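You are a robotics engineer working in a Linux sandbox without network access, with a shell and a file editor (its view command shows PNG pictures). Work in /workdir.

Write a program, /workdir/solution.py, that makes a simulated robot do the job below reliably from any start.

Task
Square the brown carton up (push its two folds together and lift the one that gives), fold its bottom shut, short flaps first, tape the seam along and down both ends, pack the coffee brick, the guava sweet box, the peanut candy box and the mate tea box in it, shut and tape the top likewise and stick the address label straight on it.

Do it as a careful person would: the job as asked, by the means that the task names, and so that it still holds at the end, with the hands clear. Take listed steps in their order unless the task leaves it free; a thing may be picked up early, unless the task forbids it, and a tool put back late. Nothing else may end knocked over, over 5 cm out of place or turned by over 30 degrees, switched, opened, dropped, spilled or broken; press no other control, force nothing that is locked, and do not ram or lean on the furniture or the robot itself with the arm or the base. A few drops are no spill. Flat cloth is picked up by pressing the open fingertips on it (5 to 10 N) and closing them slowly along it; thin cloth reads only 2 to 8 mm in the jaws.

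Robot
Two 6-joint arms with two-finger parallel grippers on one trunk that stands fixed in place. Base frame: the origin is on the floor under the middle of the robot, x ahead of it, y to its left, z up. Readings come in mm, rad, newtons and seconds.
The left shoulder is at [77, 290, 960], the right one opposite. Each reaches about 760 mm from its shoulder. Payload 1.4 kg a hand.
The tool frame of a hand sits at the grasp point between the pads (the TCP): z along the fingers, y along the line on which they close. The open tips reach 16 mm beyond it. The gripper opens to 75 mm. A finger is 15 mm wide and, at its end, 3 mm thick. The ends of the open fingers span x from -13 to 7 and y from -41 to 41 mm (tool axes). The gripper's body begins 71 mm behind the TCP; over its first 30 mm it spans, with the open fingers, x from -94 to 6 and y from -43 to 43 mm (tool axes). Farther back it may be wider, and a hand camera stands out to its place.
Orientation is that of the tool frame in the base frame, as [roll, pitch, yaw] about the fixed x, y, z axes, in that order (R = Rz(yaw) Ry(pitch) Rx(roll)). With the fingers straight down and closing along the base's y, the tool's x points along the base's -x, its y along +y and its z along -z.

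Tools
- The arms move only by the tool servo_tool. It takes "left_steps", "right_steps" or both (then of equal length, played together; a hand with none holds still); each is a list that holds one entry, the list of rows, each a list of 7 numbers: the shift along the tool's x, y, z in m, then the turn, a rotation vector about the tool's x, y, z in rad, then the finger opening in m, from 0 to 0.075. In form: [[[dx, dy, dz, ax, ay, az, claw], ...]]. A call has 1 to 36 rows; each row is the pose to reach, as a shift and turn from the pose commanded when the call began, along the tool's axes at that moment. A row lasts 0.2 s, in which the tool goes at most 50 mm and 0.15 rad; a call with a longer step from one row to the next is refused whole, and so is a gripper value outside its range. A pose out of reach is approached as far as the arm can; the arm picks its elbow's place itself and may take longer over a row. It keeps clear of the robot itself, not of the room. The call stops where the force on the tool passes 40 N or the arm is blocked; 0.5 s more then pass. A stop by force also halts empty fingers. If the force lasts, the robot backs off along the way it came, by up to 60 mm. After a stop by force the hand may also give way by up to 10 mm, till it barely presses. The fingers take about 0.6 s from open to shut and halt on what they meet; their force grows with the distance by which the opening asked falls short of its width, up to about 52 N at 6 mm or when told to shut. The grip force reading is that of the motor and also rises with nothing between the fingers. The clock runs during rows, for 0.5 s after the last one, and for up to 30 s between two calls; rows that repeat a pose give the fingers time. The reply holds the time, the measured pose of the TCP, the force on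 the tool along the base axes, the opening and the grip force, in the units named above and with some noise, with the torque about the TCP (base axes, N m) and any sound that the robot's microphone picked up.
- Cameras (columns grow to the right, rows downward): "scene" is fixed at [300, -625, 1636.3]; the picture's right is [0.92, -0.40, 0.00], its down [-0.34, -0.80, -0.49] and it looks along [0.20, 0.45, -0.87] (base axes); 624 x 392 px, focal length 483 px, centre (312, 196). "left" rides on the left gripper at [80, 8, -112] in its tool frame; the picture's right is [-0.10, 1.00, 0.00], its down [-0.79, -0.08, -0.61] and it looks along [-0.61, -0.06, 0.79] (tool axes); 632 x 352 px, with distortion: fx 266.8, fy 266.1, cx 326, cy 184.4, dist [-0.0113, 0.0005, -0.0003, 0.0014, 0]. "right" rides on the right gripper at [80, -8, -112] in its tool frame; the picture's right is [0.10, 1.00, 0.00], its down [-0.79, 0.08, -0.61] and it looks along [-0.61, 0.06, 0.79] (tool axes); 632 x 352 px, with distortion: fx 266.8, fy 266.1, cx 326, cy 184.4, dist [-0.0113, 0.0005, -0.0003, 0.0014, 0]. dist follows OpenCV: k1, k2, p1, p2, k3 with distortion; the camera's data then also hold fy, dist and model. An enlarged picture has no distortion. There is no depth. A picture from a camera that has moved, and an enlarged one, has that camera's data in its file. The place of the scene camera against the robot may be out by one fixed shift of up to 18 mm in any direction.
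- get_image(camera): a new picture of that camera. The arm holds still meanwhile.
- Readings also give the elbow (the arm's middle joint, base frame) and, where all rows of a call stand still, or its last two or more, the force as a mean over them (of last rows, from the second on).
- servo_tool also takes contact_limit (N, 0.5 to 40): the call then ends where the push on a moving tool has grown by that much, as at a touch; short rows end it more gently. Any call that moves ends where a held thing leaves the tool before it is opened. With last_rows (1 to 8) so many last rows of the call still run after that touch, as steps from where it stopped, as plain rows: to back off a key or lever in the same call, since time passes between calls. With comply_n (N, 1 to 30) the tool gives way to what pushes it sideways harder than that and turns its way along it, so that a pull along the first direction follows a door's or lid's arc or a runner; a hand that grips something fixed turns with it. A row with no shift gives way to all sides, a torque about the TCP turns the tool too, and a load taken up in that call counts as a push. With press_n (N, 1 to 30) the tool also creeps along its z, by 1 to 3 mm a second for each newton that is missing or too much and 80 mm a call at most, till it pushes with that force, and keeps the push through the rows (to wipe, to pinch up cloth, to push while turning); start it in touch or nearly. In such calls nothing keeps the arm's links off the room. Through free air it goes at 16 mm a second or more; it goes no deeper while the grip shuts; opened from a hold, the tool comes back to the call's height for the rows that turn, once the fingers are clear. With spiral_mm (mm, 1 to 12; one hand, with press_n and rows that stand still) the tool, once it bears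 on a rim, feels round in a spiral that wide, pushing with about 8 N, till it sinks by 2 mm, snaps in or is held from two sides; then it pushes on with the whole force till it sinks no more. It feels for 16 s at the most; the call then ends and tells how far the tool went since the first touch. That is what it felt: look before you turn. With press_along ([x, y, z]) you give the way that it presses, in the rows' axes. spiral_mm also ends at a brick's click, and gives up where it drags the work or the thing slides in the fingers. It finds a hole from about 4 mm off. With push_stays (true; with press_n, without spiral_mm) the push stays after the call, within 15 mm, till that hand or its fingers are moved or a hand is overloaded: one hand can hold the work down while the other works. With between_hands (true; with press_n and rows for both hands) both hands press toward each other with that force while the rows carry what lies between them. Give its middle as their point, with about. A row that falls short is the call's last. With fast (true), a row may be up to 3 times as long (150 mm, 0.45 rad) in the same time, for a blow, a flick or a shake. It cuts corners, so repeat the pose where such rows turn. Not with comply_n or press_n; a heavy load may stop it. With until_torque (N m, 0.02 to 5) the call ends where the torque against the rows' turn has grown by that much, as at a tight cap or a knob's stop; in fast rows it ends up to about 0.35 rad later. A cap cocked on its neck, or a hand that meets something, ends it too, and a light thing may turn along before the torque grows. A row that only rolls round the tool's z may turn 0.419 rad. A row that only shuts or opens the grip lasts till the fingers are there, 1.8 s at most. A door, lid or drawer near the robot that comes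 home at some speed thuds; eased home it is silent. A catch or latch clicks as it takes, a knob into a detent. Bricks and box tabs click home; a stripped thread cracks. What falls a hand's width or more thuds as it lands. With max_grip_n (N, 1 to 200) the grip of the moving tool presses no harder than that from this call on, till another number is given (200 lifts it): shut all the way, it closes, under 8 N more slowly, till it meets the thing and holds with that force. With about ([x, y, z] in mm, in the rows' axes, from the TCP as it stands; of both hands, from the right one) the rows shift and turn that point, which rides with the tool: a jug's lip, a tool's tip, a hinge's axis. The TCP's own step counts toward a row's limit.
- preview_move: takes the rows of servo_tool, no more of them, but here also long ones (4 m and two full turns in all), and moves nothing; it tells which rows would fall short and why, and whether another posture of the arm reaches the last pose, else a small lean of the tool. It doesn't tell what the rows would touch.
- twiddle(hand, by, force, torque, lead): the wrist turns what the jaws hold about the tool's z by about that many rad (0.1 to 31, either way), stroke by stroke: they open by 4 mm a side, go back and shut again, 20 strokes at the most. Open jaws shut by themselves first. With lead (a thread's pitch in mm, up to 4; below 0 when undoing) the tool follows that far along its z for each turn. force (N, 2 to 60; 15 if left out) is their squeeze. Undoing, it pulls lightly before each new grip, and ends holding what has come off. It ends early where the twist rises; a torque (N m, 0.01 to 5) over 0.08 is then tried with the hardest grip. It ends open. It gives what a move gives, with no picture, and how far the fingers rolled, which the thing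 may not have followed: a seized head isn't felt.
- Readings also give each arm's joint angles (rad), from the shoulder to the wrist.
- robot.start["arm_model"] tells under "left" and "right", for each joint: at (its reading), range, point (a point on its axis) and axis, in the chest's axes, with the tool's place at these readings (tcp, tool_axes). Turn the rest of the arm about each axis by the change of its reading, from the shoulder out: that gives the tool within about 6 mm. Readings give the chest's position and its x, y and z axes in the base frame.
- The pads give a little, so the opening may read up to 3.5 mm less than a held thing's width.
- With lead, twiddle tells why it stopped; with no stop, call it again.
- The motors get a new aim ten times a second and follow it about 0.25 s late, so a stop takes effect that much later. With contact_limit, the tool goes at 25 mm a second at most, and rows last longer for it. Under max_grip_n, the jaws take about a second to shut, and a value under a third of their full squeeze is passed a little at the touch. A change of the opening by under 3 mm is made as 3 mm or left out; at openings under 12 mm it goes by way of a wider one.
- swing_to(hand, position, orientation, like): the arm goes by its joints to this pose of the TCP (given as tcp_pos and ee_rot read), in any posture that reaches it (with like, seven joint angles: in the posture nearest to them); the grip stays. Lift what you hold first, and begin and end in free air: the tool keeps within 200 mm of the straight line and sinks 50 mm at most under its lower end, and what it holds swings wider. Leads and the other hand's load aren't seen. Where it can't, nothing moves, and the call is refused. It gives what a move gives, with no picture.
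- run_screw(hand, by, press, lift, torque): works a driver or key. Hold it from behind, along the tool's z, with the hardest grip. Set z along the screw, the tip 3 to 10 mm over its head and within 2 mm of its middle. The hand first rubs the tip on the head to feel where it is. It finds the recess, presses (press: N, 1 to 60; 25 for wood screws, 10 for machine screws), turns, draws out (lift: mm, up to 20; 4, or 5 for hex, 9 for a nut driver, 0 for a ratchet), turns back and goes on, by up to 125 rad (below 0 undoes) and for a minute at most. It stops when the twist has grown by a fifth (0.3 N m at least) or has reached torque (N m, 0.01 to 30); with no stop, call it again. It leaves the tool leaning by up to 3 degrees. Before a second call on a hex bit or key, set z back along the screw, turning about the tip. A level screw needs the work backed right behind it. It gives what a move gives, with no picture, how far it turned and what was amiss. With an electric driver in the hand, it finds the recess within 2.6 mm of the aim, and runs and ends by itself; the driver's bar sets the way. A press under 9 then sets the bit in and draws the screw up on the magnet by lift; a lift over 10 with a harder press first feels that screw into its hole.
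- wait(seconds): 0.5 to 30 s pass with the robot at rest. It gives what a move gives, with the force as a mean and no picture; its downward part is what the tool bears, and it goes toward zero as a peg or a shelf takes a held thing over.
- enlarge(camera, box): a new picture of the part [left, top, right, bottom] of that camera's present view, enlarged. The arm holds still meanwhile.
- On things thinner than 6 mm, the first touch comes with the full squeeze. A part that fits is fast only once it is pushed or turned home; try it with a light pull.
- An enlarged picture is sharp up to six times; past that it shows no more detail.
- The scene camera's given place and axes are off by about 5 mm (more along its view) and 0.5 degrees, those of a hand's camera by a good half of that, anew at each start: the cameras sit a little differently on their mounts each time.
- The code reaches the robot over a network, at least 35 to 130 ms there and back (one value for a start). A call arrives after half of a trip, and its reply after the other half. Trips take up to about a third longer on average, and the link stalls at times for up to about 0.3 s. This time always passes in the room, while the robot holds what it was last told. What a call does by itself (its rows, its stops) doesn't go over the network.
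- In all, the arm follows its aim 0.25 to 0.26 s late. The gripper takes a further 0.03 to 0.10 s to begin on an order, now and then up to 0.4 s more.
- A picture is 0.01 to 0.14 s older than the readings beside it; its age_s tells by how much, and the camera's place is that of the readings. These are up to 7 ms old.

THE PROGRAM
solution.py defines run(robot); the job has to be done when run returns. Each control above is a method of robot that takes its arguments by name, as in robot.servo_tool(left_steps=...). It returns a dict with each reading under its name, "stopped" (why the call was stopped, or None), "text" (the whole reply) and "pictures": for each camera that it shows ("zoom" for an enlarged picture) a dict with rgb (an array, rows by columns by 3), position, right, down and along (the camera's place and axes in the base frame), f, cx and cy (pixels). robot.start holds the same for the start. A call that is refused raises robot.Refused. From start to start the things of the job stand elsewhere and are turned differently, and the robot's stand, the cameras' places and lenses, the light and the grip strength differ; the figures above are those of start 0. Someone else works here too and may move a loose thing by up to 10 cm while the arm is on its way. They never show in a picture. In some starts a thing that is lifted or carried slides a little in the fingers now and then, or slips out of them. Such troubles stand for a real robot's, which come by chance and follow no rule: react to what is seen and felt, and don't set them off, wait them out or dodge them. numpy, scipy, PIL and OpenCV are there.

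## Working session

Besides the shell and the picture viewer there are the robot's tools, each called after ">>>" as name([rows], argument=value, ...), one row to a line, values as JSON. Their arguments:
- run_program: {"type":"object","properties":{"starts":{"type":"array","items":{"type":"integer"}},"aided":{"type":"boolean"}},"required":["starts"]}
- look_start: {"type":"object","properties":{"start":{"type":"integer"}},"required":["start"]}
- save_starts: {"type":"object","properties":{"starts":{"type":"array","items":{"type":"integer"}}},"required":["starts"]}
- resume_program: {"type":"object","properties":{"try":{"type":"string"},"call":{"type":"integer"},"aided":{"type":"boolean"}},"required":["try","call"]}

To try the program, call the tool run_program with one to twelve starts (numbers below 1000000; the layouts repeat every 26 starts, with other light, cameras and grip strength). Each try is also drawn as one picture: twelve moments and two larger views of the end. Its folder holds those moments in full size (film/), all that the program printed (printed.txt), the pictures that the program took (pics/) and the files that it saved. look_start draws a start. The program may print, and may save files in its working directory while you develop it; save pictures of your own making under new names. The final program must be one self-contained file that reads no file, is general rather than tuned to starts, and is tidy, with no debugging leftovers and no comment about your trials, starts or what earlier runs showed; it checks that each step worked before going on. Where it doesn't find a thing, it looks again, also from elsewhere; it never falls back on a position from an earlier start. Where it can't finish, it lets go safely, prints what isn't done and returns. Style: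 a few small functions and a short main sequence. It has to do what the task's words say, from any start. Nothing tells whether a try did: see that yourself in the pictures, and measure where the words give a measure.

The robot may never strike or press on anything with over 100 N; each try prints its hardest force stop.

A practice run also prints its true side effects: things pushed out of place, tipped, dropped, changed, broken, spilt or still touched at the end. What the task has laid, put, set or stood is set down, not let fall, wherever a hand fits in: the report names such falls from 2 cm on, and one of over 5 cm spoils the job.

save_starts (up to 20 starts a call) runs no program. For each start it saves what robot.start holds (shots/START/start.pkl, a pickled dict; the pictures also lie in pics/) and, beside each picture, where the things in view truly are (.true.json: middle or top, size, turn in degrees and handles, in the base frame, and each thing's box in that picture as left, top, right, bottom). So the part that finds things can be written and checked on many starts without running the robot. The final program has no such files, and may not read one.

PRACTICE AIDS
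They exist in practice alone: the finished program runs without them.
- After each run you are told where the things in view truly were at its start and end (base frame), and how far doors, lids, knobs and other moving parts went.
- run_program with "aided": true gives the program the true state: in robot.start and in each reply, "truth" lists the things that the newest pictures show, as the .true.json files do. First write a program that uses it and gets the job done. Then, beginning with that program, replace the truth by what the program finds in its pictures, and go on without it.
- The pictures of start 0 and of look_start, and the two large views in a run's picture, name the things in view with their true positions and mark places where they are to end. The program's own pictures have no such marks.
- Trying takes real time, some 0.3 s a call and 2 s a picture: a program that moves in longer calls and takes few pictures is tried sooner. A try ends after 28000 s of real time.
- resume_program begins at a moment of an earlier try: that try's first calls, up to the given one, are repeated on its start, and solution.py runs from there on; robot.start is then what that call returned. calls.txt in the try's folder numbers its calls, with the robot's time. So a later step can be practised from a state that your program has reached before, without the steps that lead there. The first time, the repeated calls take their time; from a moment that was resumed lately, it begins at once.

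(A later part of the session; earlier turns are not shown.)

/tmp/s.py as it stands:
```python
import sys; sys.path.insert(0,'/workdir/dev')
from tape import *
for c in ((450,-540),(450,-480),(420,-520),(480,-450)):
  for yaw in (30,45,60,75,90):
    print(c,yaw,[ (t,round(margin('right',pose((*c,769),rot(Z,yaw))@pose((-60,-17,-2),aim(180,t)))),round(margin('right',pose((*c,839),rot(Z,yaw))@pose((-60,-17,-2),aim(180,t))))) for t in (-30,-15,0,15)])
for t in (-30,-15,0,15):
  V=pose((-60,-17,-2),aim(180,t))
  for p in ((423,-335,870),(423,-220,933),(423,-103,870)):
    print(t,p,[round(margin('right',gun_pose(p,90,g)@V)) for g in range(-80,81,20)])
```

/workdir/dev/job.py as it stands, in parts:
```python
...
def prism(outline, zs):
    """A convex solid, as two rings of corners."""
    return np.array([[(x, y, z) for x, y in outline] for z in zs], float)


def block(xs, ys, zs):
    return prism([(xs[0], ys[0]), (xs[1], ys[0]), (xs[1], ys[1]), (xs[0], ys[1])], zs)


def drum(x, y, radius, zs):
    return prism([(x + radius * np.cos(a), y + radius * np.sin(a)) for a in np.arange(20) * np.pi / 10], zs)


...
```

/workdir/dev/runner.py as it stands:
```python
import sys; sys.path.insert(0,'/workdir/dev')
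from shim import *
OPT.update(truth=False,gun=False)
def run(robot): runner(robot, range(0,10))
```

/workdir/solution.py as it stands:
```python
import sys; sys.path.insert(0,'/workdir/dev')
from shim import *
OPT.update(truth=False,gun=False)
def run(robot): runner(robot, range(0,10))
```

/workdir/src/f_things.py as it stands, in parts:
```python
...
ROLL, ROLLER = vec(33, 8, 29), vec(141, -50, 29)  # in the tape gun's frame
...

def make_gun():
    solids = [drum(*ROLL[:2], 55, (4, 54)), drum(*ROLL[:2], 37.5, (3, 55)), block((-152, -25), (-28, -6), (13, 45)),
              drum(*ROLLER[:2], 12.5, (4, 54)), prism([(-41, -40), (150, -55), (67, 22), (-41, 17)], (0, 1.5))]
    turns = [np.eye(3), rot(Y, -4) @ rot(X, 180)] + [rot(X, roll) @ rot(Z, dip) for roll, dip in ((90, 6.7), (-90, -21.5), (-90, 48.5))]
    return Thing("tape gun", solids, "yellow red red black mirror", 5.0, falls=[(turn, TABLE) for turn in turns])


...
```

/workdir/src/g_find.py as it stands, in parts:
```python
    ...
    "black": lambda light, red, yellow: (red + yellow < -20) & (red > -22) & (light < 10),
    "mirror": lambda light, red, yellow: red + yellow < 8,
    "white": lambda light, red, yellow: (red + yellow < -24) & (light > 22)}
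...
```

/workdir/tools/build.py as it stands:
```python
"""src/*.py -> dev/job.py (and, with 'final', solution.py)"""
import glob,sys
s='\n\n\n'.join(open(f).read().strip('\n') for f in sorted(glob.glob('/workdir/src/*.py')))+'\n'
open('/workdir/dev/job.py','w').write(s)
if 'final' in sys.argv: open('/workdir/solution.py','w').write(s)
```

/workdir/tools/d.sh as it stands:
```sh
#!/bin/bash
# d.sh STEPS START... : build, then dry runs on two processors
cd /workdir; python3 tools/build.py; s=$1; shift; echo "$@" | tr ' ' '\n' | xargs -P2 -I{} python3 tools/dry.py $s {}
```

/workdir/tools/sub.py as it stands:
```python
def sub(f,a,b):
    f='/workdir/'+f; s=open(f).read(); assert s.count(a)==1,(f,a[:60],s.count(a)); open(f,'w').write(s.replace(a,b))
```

>>> run_program(starts=[12,22,9], aided=true)

```text
start 12: the program ran to its end; ended at 564 s after 279 calls; force stops 0; side effects: wj coffee was dropped, not set down; wj guava was dropped, not set down; wj mate was dropped, not set down; coffee brick was let fall 20 cm into its place; guava sweet box was let fall 16 cm into its place; mate tea box was let fall 13 cm into its place; picture: runs/118_start12/film.png
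truly, at the start (base frame, mm): brown carton middle [474.0, -240.0, 742.0], turned -76.0 degrees; coffee brick middle [414.0, 108.0, 764.0], turned -88.0 degrees; brown carton inside top [430.0, -251.0, 818.0], turned -76.0 degrees; guava sweet box middle [414.0, 8.0, 761.0], turned -93.0 degrees; peanut candy box middle [500.0, 108.0, 763.0], turned -91.0 degrees; mate tea box middle [500.0, 8.0, 764.0], turned -87.0 degrees; address label middle [608.0, 33.0, 815.0], turned -85.0 degrees; brown carton left bottom flap middle [385.0, -237.0, 748.0], turned to 0.0 degrees (shut 90.0, open 0.0); brown carton front bottom flap middle [387.0, -262.0, 742.0], turned to 0.0 degrees (shut 90.0, open 0.0); brown carton left wall middle [467.0, -216.0, 748.0], turned to 2.0 degrees (shut 90.0, open 0.0); brown carton back bottom flap middle [424.0, -407.0, 751.0], turned to 0.0 degrees (shut 90.0, open 0.0); brown carton left top flap middle [550.0, -195.0, 748.0], turned to 0.0 degrees (shut 90.0, open 0.0); brown carton back wall middle [510.0, -386.0, 751.0], turned to 178.0 degrees (shut 90.0, open 0.0); brown carton front top flap middle [560.0, -218.0, 742.0], turned to 0.0 degrees (shut 90.0, open 0.0); brown carton back top flap middle [597.0, -364.0, 751.0], turned to 0.0 degrees (shut 90.0, open 0.0); pantry tray middle [457.0, 58.0, 746.0], turned -90.0 degrees
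truly, at the end (base frame, mm): brown carton middle [474.0, -240.0, 742.0], turned -76.0 degrees; coffee brick middle [426.0, -81.0, 760.0], turned 173.0 degrees; brown carton inside top [430.0, -251.0, 818.0], turned -76.0 degrees; guava sweet box middle [420.0, 18.0, 761.0], turned -67.0 degrees; peanut candy box middle [463.0, 76.0, 763.0], turned -84.0 degrees; mate tea box middle [522.0, 77.0, 774.0], turned -93.0 degrees; address label middle [608.0, 33.0, 815.0], turned -85.0 degrees; pantry tray middle [455.0, 58.0, 746.0], turned -89.0 degrees; label feeder middle [641.0, 36.0, 777.0], turned -85.0 degrees; brown carton back bottom flap middle [424.0, -407.0, 751.0], turned to 0.0 degrees (shut 90.0, open 0.0); brown carton right bottom flap middle [434.0, -431.0, 744.0], turned to -0.0 degrees (shut 90.0, open 0.0); brown carton front bottom flap middle [387.0, -262.0, 742.0], turned to 0.0 degrees (shut 90.0, open 0.0); brown carton left bottom flap middle [385.0, -237.0, 748.0], turned to 0.0 degrees (shut 90.0, open 0.0); brown carton back wall middle [510.0, -386.0, 751.0], turned to 178.0 degrees (shut 90.0, open 0.0); red tape gun middle [513.0, -586.0, 769.0], turned 2.0 degrees; brown carton left wall middle [467.0, -216.0, 748.0], turned to 2.0 degrees (shut 90.0, open 0.0)
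truly, parts that move: brown carton left bottom flap turns from 90 (shut) to 0 (open) degrees: 0 at the start, 0 to 0 on the way, 0 at the end; brown carton front bottom flap turns from 90 (shut) to 0 (open) degrees: 0 at the start, 0 to 0 on the way, 0 at the end; brown carton left wall turns from 90 (shut) to 0 (open) degrees: 2 at the start, 2 to 2 on the way, 2 at the end; brown carton back bottom flap turns from 90 (shut) to 0 (open) degrees: 0 at the start, 0 to 0 on the way, 0 at the end; brown carton left top flap turns from 90 (shut) to 0 (open) degrees: 0 at the start, 0 to 0 on the way, 0 at the end; brown carton back wall turns from 90 (shut) to 0 (open) degrees: 178 at the start, 178 to 178 on the way, 178 at the end; brown carton front top flap turns from 90 (shut) to 0 (open) degrees: 0 at the start, 0 to 0 on the way, 0 at the end; brown carton back top flap turns from 90 (shut) to 0 (open) degrees: 0 at the start, 0 to 0 on the way, 0 at the end
Once more, as dropped cof.
Once more, as dropped gua.
Once more, as dropped mat.
Once more, as dropped cof.
Once more, as dropped gua.

start 22: the program ran to its end; ended at 493 s after 267 calls; force stops 0; side effects: wj guava on the floor; wj coffee was dropped, not set down; wj guava was dropped, not set down; wj peanut was dropped, not set down; wj mate was dropped, not set down; coffee brick was let fall 17 cm into its place; picture: runs/118_start22/film.png
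truly, at the start (base frame, mm): brown carton middle [535.0, -241.0, 742.0], turned -89.0 degrees; coffee brick middle [412.0, -51.0, 764.0], turned 12.0 degrees; brown carton inside top [491.0, -242.0, 818.0], turned -89.0 degrees; guava sweet box middle [511.0, -34.0, 761.0], turned 7.0 degrees; peanut candy box middle [397.0, 34.0, 763.0], turned 9.0 degrees; mate tea box middle [496.0, 51.0, 764.0], turned 13.0 degrees; address label middle [615.0, -17.0, 815.0], turned -93.0 degrees; brown carton front bottom flap middle [446.0, -242.0, 742.0], turned to 0.0 degrees (shut 90.0, open 0.0); brown carton left bottom flap middle [450.0, -217.0, 748.0], turned to 0.0 degrees (shut 90.0, open 0.0); brown carton back bottom flap middle [449.0, -392.0, 751.0], turned to 0.0 degrees (shut 90.0, open 0.0); brown carton left wall middle [535.0, -216.0, 748.0], turned to 2.0 degrees (shut 90.0, open 0.0); brown carton back wall middle [538.0, -391.0, 751.0], turned to 178.0 degrees (shut 90.0, open 0.0); brown carton left top flap middle [620.0, -214.0, 748.0], turned to 0.0 degrees (shut 90.0, open 0.0); brown carton front top flap middle [624.0, -239.0, 742.0], turned to 0.0 degrees (shut 90.0, open 0.0); brown carton back top flap middle [627.0, -389.0, 751.0], turned to 0.0 degrees (shut 90.0, open 0.0); pantry tray middle [454.0, 0.0, 746.0], turned 10.0 degrees
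truly, at the end (base frame, mm): brown carton middle [535.0, -241.0, 742.0], turned -89.0 degrees; coffee brick middle [426.0, -20.0, 764.0], turned 1.0 degrees; brown carton inside top [491.0, -242.0, 818.0], turned -89.0 degrees; peanut candy box middle [384.0, 27.0, 767.0], turned 1.0 degrees; mate tea box middle [468.0, 55.0, 768.0], turned -6.0 degrees; address label middle [615.0, -17.0, 815.0], turned -93.0 degrees; brown carton back bottom flap middle [449.0, -392.0, 751.0], turned to 0.0 degrees (shut 90.0, open 0.0); brown carton right bottom flap middle [453.0, -417.0, 744.0], turned to -0.0 degrees (shut 90.0, open 0.0); pantry tray middle [454.0, -2.0, 746.0], turned 10.0 degrees; brown carton back wall middle [538.0, -391.0, 751.0], turned to 178.0 degrees (shut 90.0, open 0.0); brown carton front bottom flap middle [446.0, -242.0, 742.0], turned to 0.0 degrees (shut 90.0, open 0.0); red tape gun middle [534.0, -623.0, 769.0], turned 3.0 degrees; brown carton left bottom flap middle [450.0, -217.0, 748.0], turned to 0.0 degrees (shut 90.0, open 0.0)
truly, parts that move: brown carton front bottom flap turns from 90 (shut) to 0 (open) degrees: 0 at the start, 0 to 0 on the way, 0 at the end; brown carton left bottom flap turns from 90 (shut) to 0 (open) degrees: 0 at the start, 0 to 0 on the way, 0 at the end; brown carton back bottom flap turns from 90 (shut) to 0 (open) degrees: 0 at the start, 0 to 0 on the way, 0 at the end; brown carton left wall turns from 90 (shut) to 0 (open) degrees: 2 at the start, 2 to 2 on the way, 2 at the end; brown carton back wall turns from 90 (shut) to 0 (open) degrees: 178 at the start, 178 to 178 on the way, 178 at the end; brown carton left top flap turns from 90 (shut) to 0 (open) degrees: 0 at the start, 0 to 0 on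 the way, 0 at the end; brown carton front top flap turns from 90 (shut) to 0 (open) degrees: 0 at the start, 0 to 0 on the way, 0 at the end; brown carton back top flap turns from 90 (shut) to 0 (open) degrees: 0 at the start, 0 to 0 on the way, 0 at the end
Once more, as dropped cof.
Once more, as dropped gua.
Once more, as dropped pea.
Once more, as dropped mat.
Once more, as dropped cof.
Once more, as dropped gua.

start 9: the program ran to its end; ended at 546 s after 282 calls; force stops 0; side effects: wj coffee was dropped, not set down; wj mate was dropped, not set down; wj peanut was dropped, not set down; coffee brick was let fall 14 cm into its place; peanut candy box was let fall 9 cm into its place; mate tea box was let fall 17 cm into its place; picture: runs/118_start9/film.png
truly, at the start (base frame, mm): brown carton middle [460.0, -200.0, 742.0], turned -90.0 degrees; coffee brick middle [460.0, -15.0, 764.0], turned 89.0 degrees; brown carton inside top [415.0, -200.0, 818.0], turned -90.0 degrees; guava sweet box middle [466.0, 85.0, 761.0], turned 84.0 degrees; peanut candy box middle [375.0, -11.0, 763.0], turned 86.0 degrees; mate tea box middle [380.0, 89.0, 764.0], turned 90.0 degrees; address label middle [572.0, 50.0, 815.0], turned -90.0 degrees; brown carton left bottom flap middle [375.0, -175.0, 748.0], turned to 0.0 degrees (shut 90.0, open 0.0); brown carton front bottom flap middle [371.0, -200.0, 742.0], turned to 0.0 degrees (shut 90.0, open 0.0); brown carton left wall middle [460.0, -175.0, 748.0], turned to 2.0 degrees (shut 90.0, open 0.0); brown carton back bottom flap middle [371.0, -350.0, 751.0], turned to 0.0 degrees (shut 90.0, open 0.0); brown carton back wall middle [460.0, -350.0, 751.0], turned to 178.0 degrees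 (shut 90.0, open 0.0); brown carton left top flap middle [545.0, -175.0, 748.0], turned to 0.0 degrees (shut 90.0, open 0.0); brown carton front top flap middle [549.0, -200.0, 742.0], turned to 0.0 degrees (shut 90.0, open 0.0); brown carton back top flap middle [549.0, -350.0, 751.0], turned to 0.0 degrees (shut 90.0, open 0.0); pantry tray middle [420.0, 37.0, 746.0], turned 87.0 degrees
truly, at the end (base frame, mm): brown carton middle [460.0, -200.0, 742.0], turned -90.0 degrees; coffee brick middle [416.0, -39.0, 768.0], turned 160.0 degrees; brown carton inside top [415.0, -200.0, 818.0], turned -90.0 degrees; guava sweet box middle [416.0, 30.0, 761.0], turned 109.0 degrees; peanut candy box middle [359.0, -1.0, 763.0], turned 75.0 degrees; mate tea box middle [356.0, 77.0, 764.0], turned 88.0 degrees; address label middle [572.0, 50.0, 815.0], turned -90.0 degrees; pantry tray middle [411.0, 28.0, 746.0], turned 88.0 degrees; label feeder middle [605.0, 50.0, 777.0], turned -90.0 degrees; brown carton right bottom flap middle [375.0, -375.0, 744.0], turned to -0.0 degrees (shut 90.0, open 0.0); brown carton back bottom flap middle [371.0, -350.0, 751.0], turned to 0.0 degrees (shut 90.0, open 0.0); brown carton left bottom flap middle [375.0, -175.0, 748.0], turned to 0.0 degrees (shut 90.0, open 0.0); brown carton left wall middle [460.0, -175.0, 748.0], turned to 2.0 degrees (shut 90.0, open 0.0); brown carton back wall middle [460.0, -350.0, 751.0], turned to 178.0 degrees (shut 90.0, open 0.0); brown carton front bottom flap middle [371.0, -200.0, 742.0], turned to 0.0 degrees (shut 90.0, open 0.0); brown carton left top flap middle [545.0, -175.0, 748.0], turned to 0.0 degrees (shut 90.0, open 0.0)
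truly, parts that move: brown carton left bottom flap turns from 90 (shut) to 0 (open) degrees: 0 at the start, 0 to 0 on the way, 0 at the end; brown carton front bottom flap turns from 90 (shut) to 0 (open) degrees: 0 at the start, 0 to 0 on the way, 0 at the end; brown carton left wall turns from 90 (shut) to 0 (open) degrees: 2 at the start, 2 to 2 on the way, 2 at the end; brown carton back bottom flap turns from 90 (shut) to 0 (open) degrees: 0 at the start, 0 to 0 on the way, 0 at the end; brown carton back wall turns from 90 (shut) to 0 (open) degrees: 178 at the start, 178 to 178 on the way, 178 at the end; brown carton left top flap turns from 90 (shut) to 0 (open) degrees: 0 at the start, 0 to 0 on the way, 0 at the end; brown carton front top flap turns from 90 (shut) to 0 (open) degrees: 0 at the start, 0 to 0 on the way, 0 at the end; brown carton back top flap turns from 90 (shut) to 0 (open) degrees: 0 at the start, 0 to 0 on the way, 0 at the end
Once more, as dropped cof.
Once more, as dropped gua.
Once more, as dropped pea.
Once more, as dropped mat.
Once more, as dropped cof.
```

```bash
cd /workdir && python3 tools/s.py 118 | sed -e 's/Once more, as //g; s/the force on the tool changed.*row. ;/CONTACT/; s/# [0-9]* pack_next heard: thud ;//' | cut -c1-220; cp dev/runner.py solution.py
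```

```text
== 118_start12 |0@67 t.cof bn t.cof 
  <dropped cof.> 
  L4@100 R.cof coffee (418,-80,744) y-6 t0 e(-1,4,4) q23  R.cof review review review review review t.gua 
  <dropped gua.> R.gua R.gua review review review review review shove review review shove review review 
 no hand can get at the peanut candy box ; t.mat 
  <dropped mat.> 
  L26@169 R.mat mate LIE(0,1,0) (517,55,744) y-94 t0 e(-7,0,-12) q33  
  L27@172 R.mat mate LIE(0,1,0) (529,52,744) y-100 t0 e(5,-3,-12) y-7 q26  review review review 
  L31@175 review mate LIE(0,1,0) (532,51,744) y-95 t0 e(8,-4,-12) q23  review t.cof 
  <dropped cof.> R.cof R.cof review review 
  L38@198 review mate LIE(0,1,0) (533,52,744) y-92 t0 e(9,-3,-12) q23  review review shove review review t.gua 
  <dropped gua.> R.gua R.gua review 
  L48@233 review mate LIE(0,1,0) (533,52,744) y-92 t0 e(9,-3,-12) q23  review review review shove review review shove review review shove review review shove review review 
 real 617 s, sim 564 s, 279 calls ;
== 118_start22 |0@67 
  L1@70 t.cof coffee (425,-49,744) y12 t0 e(13,2,0) q23  
  L2@73 t.cof coffee (426,-49,744) y11 t0 e(14,2,0) q19  
  <dropped cof.> R.cof R.cof review review review review review t.gua bn t.gua 
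  <dropped gua.> R.gua R.gua review review review review review 
  L20@136 t.pea peanut (411,36,744) y9 t0 e(14,2,0) q35  
  L21@139 t.pea peanut (411,36,744) y9 t0 e(14,2,0) q32  
  <dropped pea.> 
  L22@153 R.pea peanut (385,25,744) y3 t0 e(0,-2,-4) y4 q33  
  L23@156 R.pea peanut (386,26,744) y2 t0 e(1,-1,-4) y3 q32  review review review 
  L27@159 review peanut (384,23,744) y3 t0 e(-1,-4,-4) y4 q41  review t.mat bn 
  L31@180 t.mat mate (495,21,744) y-0 t0 e(15,1,0) q39  
  L32@183 t.mat mate (494,21,744) y-0 t0 e(14,1,0) q39  <dropped mat.> R.mat R.mat review review 
  L37@203 review peanut (383,25,744) y2 t0 e(-2,-2,-4) y3 q38  review review 
  L40@207 t.cof coffee (429,-53,744) y2 t0 e(14,1,0) q24  
  L41@210 t.cof coffee (429,-53,744) y2 t0 e(14,1,0) q23  
  <dropped cof.> 
  L42@224 R.cof coffee LIE(0,1,0) (426,-17,744) y7 t0 e(0,3,0) y6 q24  
  L43@227 R.cof coffee (424,-19,744) y-1 t0 e(-2,1,0) q20  review review review review review t.gua 
  <dropped gua.> 
  L50@246 R.NOT NOT SEEN guava (296,448,8) y-46 t0 q17  
  L51@249 R.NOT NOT SEEN guava (296,448,8) y-46 t0 q13  
  L52@252 R.NOT NOT SEEN guava (296,448,8) y-46 t0 q9  
  L53@258 R.NOT NOT SEEN guava sweet box q10  
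  L54@261 R.NOT NOT SEEN guava sweet box q7  
  L55@267 R.NOT NOT SEEN guava sweet box q9  
 job.Missed: dropped gua ; 
  ; 
 During handling of the above exception, another exception occurred: ; 
  ; 
 job.Trouble: the guava sweet box can't be found ; 
  ; 
 real 543 s, sim 493 s, 267 calls ;
== 118_start9 |0@67 t.cof <dropped cof.> R.cof R.cof review review review review review shove review review t.gua 
  <dropped gua.> 
  L13@116 R.gua guava (476,105,744) y89 t0 e(-1,2,-6) y-3 q37  
  L14@119 R.gua guava (477,104,744) y86 t0 e(0,1,-6) y-6 q20  review review review review review shove review review 
  L23@143 shove peanut (368,16,744) y-92 t0 e(-2,2,0) q17  review review t.pea <dropped pea.> R.pea 
  L28@166 R.pea peanut (370,12,744) y-108 t0 e(-1,0,0) q16  review review review review review t.mat <dropped mat.> R.mat R.mat review review review review review t.cof 
  <dropped cof.> 
  L43@209 R.cof coffee LIE(0,1,0) (434,-9,744) y136 t0 e(-1,4,-4) q18  R.cof review review review review review shove review review shove review review 
 # 240 <genexpr>>shove:1930 stopped in row 2 (left hand): the force on the tool changed by as much as was asked; the commanded pose now lies on the row ; shove review review shove 
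  L60@260 review guava (423,47,744) y106 t0 e(-3,5,0) y-3 q40  review shove review review 
  L65@279 shove guava (409,13,744) y18 t0 e(-7,-17,0) y89 q21  
  L66@282 review guava (400,31,744) y21 t0 e(-16,1,0) y-88 q30  review 
 real 605 s, sim 545 s, 282 calls ;
```

```bash
cd /workdir/tools && python3 - <<'E'
from sub import sub
sub('src/f_things.py',"""def make_gun():
    solids = [drum(*ROLL[:2], 55, (4, 54)), drum(*ROLL[:2], 37.5, (3, 55)), block((-152, -25), (-28, -6), (13, 45)),
              drum(*ROLLER[:2], 12.5, (4, 54)), prism([(-41, -40), (150, -55), (67, 22), (-41, 17)], (0, 1.5))]
""",'''def make_gun():
    """Roll, cap, handle, roller, steel plate, and the tape on its way to the roller and round it."""
    solids = [drum(*ROLL[:2], 55, (4, 54)), drum(*ROLL[:2], 37.5, (3, 55)), block((-152, -25), (-28, -6), (13, 45)),
              drum(*ROLLER[:2], 12.5, (4, 54)), prism([(-41, -40), (150, -55), (67, 22), (-41, 17)], (0, 1.5)),
              prism([(73, 44), (149, -42), (150, -41), (74, 45)], (5, 53)), drum(*ROLLER[:2], 13, (6, 52))]
''')
sub('src/f_things.py','"yellow red red black mirror"','"yellow red red black mirror yellow yellow"')
sub('src/g_find.py','"mirror": lambda light, red, yellow: red + yellow < 8,','"mirror": lambda light, red, yellow: abs(red + yellow) + abs(light) / 2 > 15,')
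E
python3 build.py; cat evs.py | head -30; cd ..; rm -rf runs/117_*/pics runs/118_*/pics runs/116_*/pics; df -h . | tail -1; timeout 500 tools/d.sh 0-9 3 22 | cut -c1-400
```

```text
"""evs.py [glob]: find_things on all saved surveys"""
from vis import *
from multiprocessing import Pool
import job as J,shim,types
J.fit=shim.real_fit
def one(d):
    S=survey_of(d); g=types.SimpleNamespace(things=make_things(),table_tone={c:np.zeros(3) for c in('scene','left','right')}); Q={}
    for v in S['views']: v.table_tone=g.table_tone[v.camera]
    shim.Q.clear(); t0=time.time(); shim.real_find(g,S['views'])
    for n,q,t in shim.Q: Q.setdefault(n,[]).append('%d'%(100*q)+'x'*int(max(errors(t,S['things'][n])*vec(1,2,1))>12))
    return d.split('/')[-1][1:].replace('_start',':')+' '+' '.join(n[:3]+('' if t.seen and max(errors(t,S['things'][n])*vec(1,2,1))<8 else I(errors(t,S['things'][n])[:2]) if t.seen else 'NO')+'/'.join(Q[n]) for n,t in g.things.items())+' %.0fs'%(time.time()-t0)
if __name__=='__main__':
    for r in Pool(2).imap(one,[os.path.dirname(f) for f in sorted(glob.glob(f'/workdir/runs/{(sys.argv+["*"])[1]}/survey.pkl'))]): print(r,flush=True)
/dev/vda        252G  9.9G   72G  13% /
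== 3 fold_long_flap:1598 L 2 j4 | stick_label:2054 L feeder 4 | dab:2048 hands 2 | pics 107 | real 72 s, sim 890 s, 388 calls
== 22 fold_long_flap:1598 L 2 j4 | stick_label:2054 L feeder 3 | dab:2048 hands 2 | pics 107 | real 79 s, sim 909 s, 382 calls
```

```bash
cd /workdir && python3 tools/build.py final && head -30 solution.py && wc solution.py
```

```text
from contextlib import suppress
from copy import copy, deepcopy
from functools import lru_cache
from itertools import product

import cv2
import numpy as np
from scipy.linalg import block_diag
from scipy.sparse import coo_matrix
from scipy.sparse.csgraph import connected_components
from scipy.spatial import cKDTree
from scipy.spatial.transform import Rotation

# ---------------------------------------------------------------- geometry (mm, degrees; joints in rad)

X, Y, Z = np.eye(3)
DOWN = np.diag([-1.0, 1, -1])
TIP = np.array([0.0, 0, 16])
STAY = np.eye(4)[None]
TABLE = 740.0


class Trouble(Exception):
    """A step that could not be done."""


def vec(*values):
    return np.array(values, float)


  2116  13215 103121 solution.py
```

>>> run_program(starts=[79,81,83,84,85,86,88])

```text
start 79: the program ran to its end; ended at 1954 s after 898 calls; force stops 0; side effects: none; picture: runs/119_start79/film.png
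truly, at the start (base frame, mm): brown carton middle [426.0, -95.0, 742.0], turned -87.0 degrees; coffee brick middle [372.0, 210.0, 764.0], turned -88.0 degrees; brown carton inside top [382.0, -97.0, 818.0], turned -87.0 degrees; guava sweet box middle [372.0, 110.0, 761.0], turned -93.0 degrees; peanut candy box middle [458.0, 210.0, 763.0], turned -91.0 degrees; mate tea box middle [458.0, 110.0, 764.0], turned -87.0 degrees; address label middle [570.0, 156.0, 815.0], turned -80.0 degrees; brown carton left bottom flap middle [340.0, -74.0, 748.0], turned to 0.0 degrees (shut 90.0, open 0.0); brown carton front bottom flap middle [337.0, -100.0, 742.0], turned to 0.0 degrees (shut 90.0, open 0.0); brown carton left wall middle [425.0, -70.0, 748.0], turned to 2.0 degrees (shut 90.0, open 0.0); brown carton back bottom flap middle [345.0, -249.0, 751.0], turned to 0.0 degrees (shut 90.0, open 0.0); brown carton back wall middle [434.0, -245.0, 751.0], turned to 178.0 degrees (shut 90.0, open 0.0); brown carton left top flap middle [510.0, -66.0, 748.0], turned to 0.0 degrees (shut 90.0, open 0.0); brown carton front top flap middle [515.0, -91.0, 742.0], turned to 0.0 degrees (shut 90.0, open 0.0); pantry tray middle [415.0, 160.0, 746.0], turned -90.0 degrees; brown carton back top flap middle [523.0, -240.0, 751.0], turned to 0.0 degrees (shut 90.0, open 0.0)
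truly, at the end (base frame, mm): brown carton middle [477.0, -158.0, 792.0], turned -51.0 degrees; address label middle [390.0, -231.0, 845.0], turned -143.0 degrees; brown carton back wall middle [359.0, -256.0, 792.0], turned to 90.5 degrees (shut 90.0, open 0.0); brown carton back top flap middle [388.0, -232.0, 843.0], turned to 90.2 degrees (shut 90.0, open 0.0); brown carton right top flap middle [458.0, -256.0, 839.0], turned to 89.9 degrees (shut 90.0, open 0.0); red tape gun middle [496.0, -435.0, 769.0], turned 9.0 degrees; brown carton back bottom flap middle [388.0, -232.0, 742.0], turned to 90.0 degrees (shut 90.0, open 0.0); brown carton right wall middle [482.0, -286.0, 792.0], turned to 89.5 degrees (shut 90.0, open 0.0); brown carton left top flap middle [378.0, -157.0, 839.0], turned to 89.9 degrees (shut 90.0, open 0.0); brown carton front top flap middle [448.0, -182.0, 843.0], turned to 90.2 degrees (shut 90.0, open 0.0); brown carton left wall middle [353.0, -128.0, 792.0], turned to 89.5 degrees (shut 90.0, open 0.0); pantry tray middle [415.0, 160.0, 746.0], turned -90.0 degrees
truly, parts that move: brown carton left bottom flap turns from 90 (shut) to 0 (open) degrees: 0 at the start, 0 to 126.8 on the way, 89.7 at the end; brown carton front bottom flap turns from 90 (shut) to 0 (open) degrees: 0 at the start, -1.5 to 90.3 on the way, 90 at the end; brown carton left wall turns from 90 (shut) to 0 (open) degrees: 2 at the start, 2 to 135 on the way, 89.5 at the end; brown carton back bottom flap turns from 90 (shut) to 0 (open) degrees: 0 at the start, -11.8 to 90.3 on the way, 90 at the end; brown carton back wall turns from 90 (shut) to 0 (open) degrees: 178 at the start, 45 to 178 on the way, 90.5 at the end; brown carton left top flap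 turns from 90 (shut) to 0 (open) degrees: 0 at the start, -0.2 to 110.8 on the way, 89.9 at the end; brown carton front top flap turns from 90 (shut) to 0 (open) degrees: 0 at the start, -12.1 to 90.3 on the way, 90.2 at the end; brown carton back top flap turns from 90 (shut) to 0 (open) degrees: 0 at the start, -3.6 to 90.3 on the way, 90.2 at the end
Once more, as the tape gun slipped out of the fingers.
Once more, as the tape gun slipped out of the fingers.
Once more, as the coffee brick slipped out of the fingers.
Once more, as the peanut candy box slipped out of the fingers.
Once more, as the peanut candy box slipped out of the fingers.
Once more, as the peanut candy box came down on something.

start 81: the program ran to its end; ended at 1312 s after 594 calls; force stops 0; side effects: none; picture: runs/119_start81/film.png
truly, at the start (base frame, mm): brown carton middle [510.0, -150.0, 742.0], turned -90.0 degrees; coffee brick middle [400.0, 189.0, 764.0], turned -79.0 degrees; brown carton inside top [465.0, -150.0, 818.0], turned -90.0 degrees; guava sweet box middle [417.0, 90.0, 761.0], turned -84.0 degrees; peanut candy box middle [485.0, 203.0, 763.0], turned -82.0 degrees; mate tea box middle [502.0, 105.0, 764.0], turned -78.0 degrees; address label middle [622.0, 100.0, 815.0], turned -90.0 degrees; pantry tray middle [451.0, 147.0, 746.0], turned -81.0 degrees; brown carton left bottom flap middle [425.0, -125.0, 748.0], turned to 0.0 degrees (shut 90.0, open 0.0); brown carton front bottom flap middle [421.0, -150.0, 742.0], turned to 0.0 degrees (shut 90.0, open 0.0); brown carton back bottom flap middle [421.0, -300.0, 751.0], turned to 0.0 degrees (shut 90.0, open 0.0); brown carton right bottom flap middle [425.0, -325.0, 744.0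], turned to -0.0 degrees (shut 90.0, open 0.0); brown carton left wall middle [510.0, -125.0, 748.0], turned to 2.0 degrees (shut 90.0, open 0.0); brown carton back wall middle [510.0, -300.0, 751.0], turned to 178.0 degrees (shut 90.0, open 0.0); label feeder middle [655.0, 100.0, 777.0], turned -90.0 degrees; brown carton right wall middle [510.0, -325.0, 744.0], turned to 2.0 degrees (shut 90.0, open 0.0)
truly, at the end (base frame, mm): brown carton middle [480.0, -171.0, 792.0], turned -50.0 degrees; address label middle [399.0, -243.0, 845.0], turned -140.0 degrees; brown carton back wall middle [363.0, -271.0, 792.0], turned to 90.5 degrees (shut 90.0, open 0.0); brown carton back top flap middle [392.0, -246.0, 843.0], turned to 90.2 degrees (shut 90.0, open 0.0); brown carton right top flap middle [462.0, -270.0, 839.0], turned to 89.9 degrees (shut 90.0, open 0.0); brown carton back bottom flap middle [392.0, -246.0, 742.0], turned to 90.0 degrees (shut 90.0, open 0.0); brown carton right wall middle [487.0, -299.0, 792.0], turned to 89.5 degrees (shut 90.0, open 0.0); brown carton left top flap middle [380.0, -172.0, 839.0], turned to 89.9 degrees (shut 90.0, open 0.0); brown carton front top flap middle [450.0, -195.0, 843.0], turned to 90.2 degrees (shut 90.0, open 0.0); red tape gun middle [542.0, -498.0, 769.0], turned -2.0 degrees; brown carton left wall middle [355.0, -143.0, 792.0], turned to 89.5 degrees (shut 90.0, open 0.0)
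truly, parts that move: brown carton left bottom flap turns from 90 (shut) to 0 (open) degrees: 0 at the start, -0.2 to 142.2 on the way, 89.7 at the end; brown carton front bottom flap turns from 90 (shut) to 0 (open) degrees: 0 at the start, -1.5 to 90.3 on the way, 90 at the end; brown carton back bottom flap turns from 90 (shut) to 0 (open) degrees: 0 at the start, -12.2 to 90.3 on the way, 90 at the end; brown carton right bottom flap turns from 90 (shut) to 0 (open) degrees: -0 at the start, -0 to 129.4 on the way, 89.7 at the end; brown carton left wall turns from 90 (shut) to 0 (open) degrees: 2 at the start, 2 to 135 on the way, 89.5 at the end; brown carton back wall turns from 90 (shut) to 0 (open) degrees: 178 at the start, 45 to 178 on the way, 90.5 at the end; brown carton right wall turns from 90 (shut) to 0 (open) degrees: 2 at the start, 2 to 135 on the way, 89.5 at the end; brown carton left top flap turns from 90 (shut) to 0 (open) degrees: 0 at the start, 0 to 110.7 on the way, 89.9 at the end

start 83: the program ran to its end; ended at 1663 s after 748 calls; force stops 0; side effects: none; picture: runs/119_start83/film.png
truly, at the start (base frame, mm): brown carton middle [428.0, -220.0, 742.0], turned -88.0 degrees; coffee brick middle [322.0, 60.0, 764.0], turned -88.0 degrees; brown carton inside top [383.0, -222.0, 818.0], turned -88.0 degrees; guava sweet box middle [322.0, -40.0, 761.0], turned -93.0 degrees; peanut candy box middle [408.0, 60.0, 763.0], turned -91.0 degrees; mate tea box middle [408.0, -40.0, 764.0], turned -87.0 degrees; address label middle [522.0, 0.0, 815.0], turned -90.0 degrees; brown carton back bottom flap middle [344.0, -373.0, 751.0], turned to 0.0 degrees (shut 90.0, open 0.0); brown carton front bottom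 flap middle [339.0, -224.0, 742.0], turned to 0.0 degrees (shut 90.0, open 0.0); brown carton left bottom flap middle [342.0, -198.0, 748.0], turned to 0.0 degrees (shut 90.0, open 0.0); brown carton back wall middle [433.0, -370.0, 751.0], turned to 178.0 degrees (shut 90.0, open 0.0); brown carton left wall middle [427.0, -195.0, 748.0], turned to 2.0 degrees (shut 90.0, open 0.0); brown carton back top flap middle [522.0, -367.0, 751.0], turned to 0.0 degrees (shut 90.0, open 0.0); brown carton front top flap middle [516.0, -217.0, 742.0], turned to 0.0 degrees (shut 90.0, open 0.0); brown carton left top flap middle [512.0, -192.0, 748.0], turned to 0.0 degrees (shut 90.0, open 0.0); red tape gun middle [439.0, -600.0, 769.0], turned 0.0 degrees
truly, at the end (base frame, mm): brown carton middle [486.0, -181.0, 792.0], turned -47.0 degrees; address label middle [410.0, -253.0, 846.0], turned -138.0 degrees; brown carton back wall middle [374.0, -286.0, 792.0], turned to 90.4 degrees (shut 90.0, open 0.0); brown carton back top flap middle [402.0, -260.0, 843.0], turned to 90.3 degrees (shut 90.0, open 0.0); red tape gun middle [436.0, -600.0, 769.0], turned -1.0 degrees; brown carton right top flap middle [473.0, -280.0, 839.0], turned to 89.9 degrees (shut 90.0, open 0.0); brown carton back bottom flap middle [402.0, -260.0, 742.0], turned to 90.0 degrees (shut 90.0, open 0.0); brown carton left top flap middle [386.0, -187.0, 839.0], turned to 89.9 degrees (shut 90.0, open 0.0); brown carton right wall middle [499.0, -308.0, 792.0], turned to 89.6 degrees (shut 90.0, open 0.0); brown carton front top flap middle [458.0, -207.0, 843.0], turned to 90.2 degrees (shut 90.0, open 0.0); brown carton left wall middle [360.0, -159.0, 792.0], turned to 89.6 degrees (shut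 90.0, open 0.0)
truly, parts that move: brown carton back bottom flap turns from 90 (shut) to 0 (open) degrees: 0 at the start, -11.9 to 90.3 on the way, 90 at the end; brown carton front bottom flap turns from 90 (shut) to 0 (open) degrees: 0 at the start, -1.5 to 90.3 on the way, 90 at the end; brown carton left bottom flap turns from 90 (shut) to 0 (open) degrees: 0 at the start, 0 to 118.9 on the way, 89.7 at the end; brown carton back wall turns from 90 (shut) to 0 (open) degrees: 178 at the start, 45 to 178 on the way, 90.4 at the end; brown carton left wall turns from 90 (shut) to 0 (open) degrees: 2 at the start, 2 to 135 on the way, 89.6 at the end; brown carton back top flap turns from 90 (shut) to 0 (open) degrees: 0 at the start, -1.5 to 90.3 on the way, 90.3 at the end; brown carton front top flap turns from 90 (shut) to 0 (open) degrees: 0 at the start, -12.4 to 90.3 on the way, 90.2 at the end; brown carton left top flap turns from 90 (shut) to 0 (open) degrees: 0 at the start, -1.2 to 112.6 on the way, 89.9 at the end

start 84: the program ran to its end; ended at 1260 s after 557 calls; force stops 0; side effects: none; picture: runs/119_start84/film.png
truly, at the start (base frame, mm): coffee brick middle [404.0, 14.0, 764.0], turned 99.0 degrees; brown carton inside top [365.0, -250.0, 818.0], turned -90.0 degrees; guava sweet box middle [391.0, 113.0, 761.0], turned 94.0 degrees; peanut candy box middle [319.0, 3.0, 763.0], turned 96.0 degrees; mate tea box middle [306.0, 102.0, 764.0], turned 100.0 degrees; address label middle [522.0, 0.0, 815.0], turned -90.0 degrees; brown carton left bottom flap middle [325.0, -225.0, 748.0], turned to 0.0 degrees (shut 90.0, open 0.0); brown carton front bottom flap middle [321.0, -250.0, 742.0], turned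 to 0.0 degrees (shut 90.0, open 0.0); brown carton left wall middle [410.0, -225.0, 748.0], turned to 2.0 degrees (shut 90.0, open 0.0); brown carton left top flap middle [495.0, -225.0, 748.0], turned to 0.0 degrees (shut 90.0, open 0.0); brown carton front top flap middle [499.0, -250.0, 742.0], turned to 0.0 degrees (shut 90.0, open 0.0); brown carton back bottom flap middle [321.0, -400.0, 751.0], turned to 0.0 degrees (shut 90.0, open 0.0); brown carton back wall middle [410.0, -400.0, 751.0], turned to 178.0 degrees (shut 90.0, open 0.0); brown carton back top flap middle [499.0, -400.0, 751.0], turned to 0.0 degrees (shut 90.0, open 0.0); pantry tray middle [355.0, 58.0, 746.0], turned 97.0 degrees; label feeder middle [555.0, 0.0, 777.0], turned -90.0 degrees
truly, at the end (base frame, mm): brown carton middle [487.0, -160.0, 792.0], turned -48.0 degrees; address label middle [409.0, -241.0, 845.0], turned -139.0 degrees; brown carton back wall middle [373.0, -263.0, 792.0], turned to 90.3 degrees (shut 90.0, open 0.0); red tape gun middle [435.0, -598.0, 769.0], turned -1.0 degrees; brown carton back top flap middle [402.0, -238.0, 843.0], turned to 90.3 degrees (shut 90.0, open 0.0); brown carton right top flap middle [473.0, -259.0, 839.0], turned to 89.9 degrees (shut 90.0, open 0.0); brown carton back bottom flap middle [402.0, -238.0, 742.0], turned to 90.0 degrees (shut 90.0, open 0.0); brown carton left top flap middle [388.0, -164.0, 839.0], turned to 89.9 degrees (shut 90.0, open 0.0); brown carton right wall middle [499.0, -287.0, 792.0], turned to 89.7 degrees (shut 90.0, open 0.0); brown carton front top flap middle [459.0, -185.0, 843.0], turned to 90.2 degrees (shut 90.0, open 0.0); brown carton left wall middle [362.0, -136.0, 792.0], turned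 to 89.7 degrees (shut 90.0, open 0.0)
truly, parts that move: brown carton left bottom flap turns from 90 (shut) to 0 (open) degrees: 0 at the start, 0 to 125.6 on the way, 89.7 at the end; brown carton front bottom flap turns from 90 (shut) to 0 (open) degrees: 0 at the start, -2.6 to 90.3 on the way, 90 at the end; brown carton left wall turns from 90 (shut) to 0 (open) degrees: 2 at the start, 2 to 135 on the way, 89.7 at the end; brown carton left top flap turns from 90 (shut) to 0 (open) degrees: 0 at the start, -2.5 to 111.5 on the way, 89.9 at the end; brown carton front top flap turns from 90 (shut) to 0 (open) degrees: 0 at the start, -11.8 to 90.3 on the way, 90.2 at the end; brown carton back bottom flap turns from 90 (shut) to 0 (open) degrees: 0 at the start, -11.3 to 90.3 on the way, 90 at the end; brown carton back wall turns from 90 (shut) to 0 (open) degrees: 178 at the start, 45 to 178 on the way, 90.3 at the end; brown carton back top flap turns from 90 (shut) to 0 (open) degrees: 0 at the start, -1.5 to 90.3 on the way, 90.3 at the end

start 85: the program ran to its end; ended at 1374 s after 618 calls; force stops 0; side effects: none; picture: runs/119_start85/film.png
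truly, at the start (base frame, mm): brown carton middle [378.0, -209.0, 742.0], turned -103.0 degrees; coffee brick middle [417.0, 106.0, 764.0], turned -175.0 degrees; brown carton inside top [335.0, -199.0, 818.0], turned -103.0 degrees; guava sweet box middle [317.0, 100.0, 761.0], turned 180.0 degrees; peanut candy box middle [422.0, 20.0, 763.0], turned -178.0 degrees; mate tea box middle [322.0, 14.0, 764.0], turned -174.0 degrees; address label middle [527.0, 51.0, 815.0], turned -86.0 degrees; brown carton left bottom flap middle [301.0, -166.0, 748.0], turned to 0.0 degrees (shut 90.0, open 0.0); brown carton front bottom flap middle [292.0, -189.0, 742.0], turned to 0.0 degrees (shut 90.0, open 0.0); brown carton left wall middle [384.0, -185.0, 748.0], turned to 2.0 degrees (shut 90.0, open 0.0); brown carton back bottom flap middle [258.0, -335.0, 751.0], turned to 0.0 degrees (shut 90.0, open 0.0); brown carton back wall middle [344.0, -355.0, 751.0], turned to 178.0 degrees (shut 90.0, open 0.0); brown carton left top flap middle [467.0, -204.0, 748.0], turned to 0.0 degrees (shut 90.0, open 0.0); brown carton front top flap middle [465.0, -229.0, 742.0], turned to 0.0 degrees (shut 90.0, open 0.0); brown carton back top flap middle [431.0, -375.0, 751.0], turned to 0.0 degrees (shut 90.0, open 0.0); pantry tray middle [369.0, 60.0, 746.0], turned -177.0 degrees
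truly, at the end (base frame, mm): brown carton middle [481.0, -166.0, 792.0], turned -49.0 degrees; coffee brick middle [423.0, -159.0, 767.0], turned -51.0 degrees; address label middle [400.0, -235.0, 845.0], turned -139.0 degrees; brown carton back wall middle [364.0, -266.0, 792.0], turned to 90.3 degrees (shut 90.0, open 0.0); red tape gun middle [433.0, -537.0, 769.0], turned -9.0 degrees; brown carton back top flap middle [393.0, -241.0, 843.0], turned to 90.2 degrees (shut 90.0, open 0.0); brown carton right top flap middle [464.0, -264.0, 839.0], turned to 89.9 degrees (shut 90.0, open 0.0); brown carton back bottom flap middle [393.0, -241.0, 742.0], turned to 90.0 degrees (shut 90.0, open 0.0); brown carton right wall middle [489.0, -293.0, 792.0], turned to 89.7 degrees (shut 90.0, open 0.0); brown carton left top flap middle [381.0, -168.0, 839.0], turned to 89.9 degrees (shut 90.0, open 0.0); brown carton front top flap middle [452.0, -191.0, 843.0], turned to 90.2 degrees (shut 90.0, open 0.0); brown carton left wall middle [356.0, -139.0, 792.0], turned to 89.7 degrees (shut 90.0, open 0.0)
truly, parts that move: brown carton left bottom flap turns from 90 (shut) to 0 (open) degrees: 0 at the start, 0 to 122.3 on the way, 89.7 at the end; brown carton front bottom flap turns from 90 (shut) to 0 (open) degrees: 0 at the start, -1.5 to 90.3 on the way, 90 at the end; brown carton left wall turns from 90 (shut) to 0 (open) degrees: 2 at the start, 2 to 135 on the way, 89.7 at the end; brown carton back bottom flap turns from 90 (shut) to 0 (open) degrees: 0 at the start, -11.7 to 90.3 on the way, 90 at the end; brown carton back wall turns from 90 (shut) to 0 (open) degrees: 178 at the start, 45 to 178 on the way, 90.3 at the end; brown carton left top flap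 turns from 90 (shut) to 0 (open) degrees: 0 at the start, 0 to 111.3 on the way, 89.9 at the end; brown carton front top flap turns from 90 (shut) to 0 (open) degrees: 0 at the start, -12.4 to 90.3 on the way, 90.2 at the end; brown carton back top flap turns from 90 (shut) to 0 (open) degrees: 0 at the start, -1.7 to 90.3 on the way, 90.2 at the end
Once more, as the mate tea box came down on something.

start 86: the program ran to its end; ended at 1339 s after 611 calls; force stops 0; side effects: none; picture: runs/119_start86/film.png
truly, at the start (base frame, mm): brown carton middle [368.0, -245.0, 742.0], turned -102.0 degrees; coffee brick middle [416.0, 25.0, 764.0], turned 174.0 degrees; brown carton inside top [324.0, -235.0, 818.0], turned -102.0 degrees; guava sweet box middle [317.0, 38.0, 761.0], turned 169.0 degrees; peanut candy box middle [405.0, -60.0, 763.0], turned 171.0 degrees; mate tea box middle [305.0, -47.0, 764.0], turned 175.0 degrees; address label middle [526.0, -43.0, 815.0], turned -83.0 degrees; brown carton back wall middle [337.0, -391.0, 751.0], turned to 178.0 degrees (shut 90.0, open 0.0); brown carton back bottom flap middle [250.0, -373.0, 751.0], turned to 0.0 degrees (shut 90.0, open 0.0); brown carton left wall middle [373.0, -220.0, 748.0], turned to 2.0 degrees (shut 90.0, open 0.0); brown carton front bottom flap middle [281.0, -226.0, 742.0], turned to 0.0 degrees (shut 90.0, open 0.0); brown carton left bottom flap middle [290.0, -202.0, 748.0], turned to 0.0 degrees (shut 90.0, open 0.0); brown carton back top flap middle [423.0, -410.0, 751.0], turned to 0.0 degrees (shut 90.0, open 0.0); brown carton left top flap middle [456.0, -238.0, 748.0], turned to 0.0 degrees (shut 90.0, open 0.0); brown carton front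 top flap middle [455.0, -263.0, 742.0], turned to 0.0 degrees (shut 90.0, open 0.0); red tape gun middle [451.0, -576.0, 769.0], turned -6.0 degrees
truly, at the end (base frame, mm): brown carton middle [479.0, -207.0, 792.0], turned -49.0 degrees; address label middle [394.0, -279.0, 845.0], turned -139.0 degrees; brown carton back wall middle [363.0, -308.0, 792.0], turned to 90.6 degrees (shut 90.0, open 0.0); brown carton back top flap middle [392.0, -283.0, 843.0], turned to 90.3 degrees (shut 90.0, open 0.0); brown carton right top flap middle [462.0, -306.0, 839.0], turned to 89.9 degrees (shut 90.0, open 0.0); red tape gun middle [452.0, -575.0, 769.0], turned -5.0 degrees; brown carton back bottom flap middle [392.0, -283.0, 742.0], turned to 90.0 degrees (shut 90.0, open 0.0); brown carton left top flap middle [379.0, -209.0, 839.0], turned to 89.9 degrees (shut 90.0, open 0.0); brown carton right wall middle [487.0, -335.0, 792.0], turned to 89.4 degrees (shut 90.0, open 0.0); brown carton front top flap middle [450.0, -232.0, 843.0], turned to 90.2 degrees (shut 90.0, open 0.0); brown carton left wall middle [354.0, -180.0, 792.0], turned to 89.4 degrees (shut 90.0, open 0.0)
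truly, parts that move: brown carton back wall turns from 90 (shut) to 0 (open) degrees: 178 at the start, 45 to 178 on the way, 90.6 at the end; brown carton back bottom flap turns from 90 (shut) to 0 (open) degrees: 0 at the start, -11.8 to 90.3 on the way, 90 at the end; brown carton left wall turns from 90 (shut) to 0 (open) degrees: 2 at the start, 2 to 135 on the way, 89.4 at the end; brown carton front bottom flap turns from 90 (shut) to 0 (open) degrees: 0 at the start, -1.9 to 90.3 on the way, 90 at the end; brown carton left bottom flap turns from 90 (shut) to 0 (open) degrees: 0 at the start, 0 to 128.9 on the way, 89.7 at the end; brown carton back top flap turns from 90 (shut) to 0 (open) degrees: 0 at the start, -2.5 to 90.3 on the way, 90.3 at the end; brown carton left top flap turns from 90 (shut) to 0 (open) degrees: 0 at the start, -0.7 to 111.8 on the way, 89.9 at the end; brown carton front top flap turns from 90 (shut) to 0 (open) degrees: 0 at the start, -12.2 to 90.3 on the way, 90.2 at the end

start 88: the program ran to its end; ended at 1606 s after 722 calls; force stops 0; side effects: none; picture: runs/119_start88/film.png
truly, at the start (base frame, mm): brown carton middle [394.0, -170.0, 742.0], turned -98.0 degrees; coffee brick middle [339.0, 158.0, 764.0], turned -101.0 degrees; brown carton inside top [350.0, -164.0, 818.0], turned -98.0 degrees; guava sweet box middle [316.0, 60.0, 761.0], turned -106.0 degrees; peanut candy box middle [422.0, 139.0, 763.0], turned -104.0 degrees; mate tea box middle [400.0, 41.0, 764.0], turned -100.0 degrees; address label middle [526.0, 20.0, 815.0], turned -90.0 degrees; brown carton left bottom flap middle [314.0, -134.0, 748.0], turned to 0.0 degrees (shut 90.0, open 0.0); brown carton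 front bottom flap middle [306.0, -158.0, 742.0], turned to 0.0 degrees (shut 90.0, open 0.0); brown carton left wall middle [398.0, -146.0, 748.0], turned to 2.0 degrees (shut 90.0, open 0.0); pantry tray middle [369.0, 99.0, 746.0], turned -103.0 degrees; brown carton back bottom flap middle [285.0, -306.0, 751.0], turned to 0.0 degrees (shut 90.0, open 0.0); brown carton back wall middle [373.0, -319.0, 751.0], turned to 178.0 degrees (shut 90.0, open 0.0); brown carton left top flap middle [482.0, -158.0, 748.0], turned to 0.0 degrees (shut 90.0, open 0.0); brown carton right bottom flap middle [286.0, -332.0, 744.0], turned to -0.0 degrees (shut 90.0, open 0.0); brown carton front top flap middle [482.0, -183.0, 742.0], turned to 0.0 degrees (shut 90.0, open 0.0)
truly, at the end (base frame, mm): brown carton middle [479.0, -164.0, 792.0], turned -49.0 degrees; address label middle [399.0, -241.0, 845.0], turned -139.0 degrees; red tape gun middle [419.0, -595.0, 769.0], turned 17.0 degrees; brown carton back wall middle [364.0, -266.0, 792.0], turned to 90.6 degrees (shut 90.0, open 0.0); brown carton back top flap middle [393.0, -241.0, 843.0], turned to 90.2 degrees (shut 90.0, open 0.0); brown carton right top flap middle [463.0, -263.0, 839.0], turned to 89.9 degrees (shut 90.0, open 0.0); brown carton right wall middle [489.0, -292.0, 792.0], turned to 89.4 degrees (shut 90.0, open 0.0); brown carton left top flap middle [380.0, -167.0, 839.0], turned to 89.9 degrees (shut 90.0, open 0.0); brown carton front top flap middle [450.0, -189.0, 843.0], turned to 90.2 degrees (shut 90.0, open 0.0); brown carton left wall middle [354.0, -139.0, 792.0], turned to 89.4 degrees (shut 90.0, open 0.0)
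truly, parts that move: brown carton left bottom flap turns from 90 (shut) to 0 (open) degrees: 0 at the start, 0 to 129.7 on the way, 89.7 at the end; brown carton front bottom flap turns from 90 (shut) to 0 (open) degrees: 0 at the start, -1.5 to 90.3 on the way, 90.2 at the end; brown carton left wall turns from 90 (shut) to 0 (open) degrees: 2 at the start, 2 to 135 on the way, 89.4 at the end; brown carton back bottom flap turns from 90 (shut) to 0 (open) degrees: 0 at the start, -12.1 to 90.3 on the way, 90 at the end; brown carton back wall turns from 90 (shut) to 0 (open) degrees: 178 at the start, 45 to 178 on the way, 90.6 at the end; brown carton left top flap turns from 90 (shut) to 0 (open) degrees: 0 at the start, -1.2 to 110.5 on the way, 89.9 at the end; brown carton right bottom flap turns from 90 (shut) to 0 (open) degrees: -0 at the start, -0.3 to 130.6 on the way, 89.7 at the end; brown carton front top flap turns from 90 (shut) to 0 (open) degrees: 0 at the start, -13.5 to 90.3 on the way, 90.2 at the end
Once more, as the mate tea box came down on something.
Once more, as the mate tea box came down on something.
```

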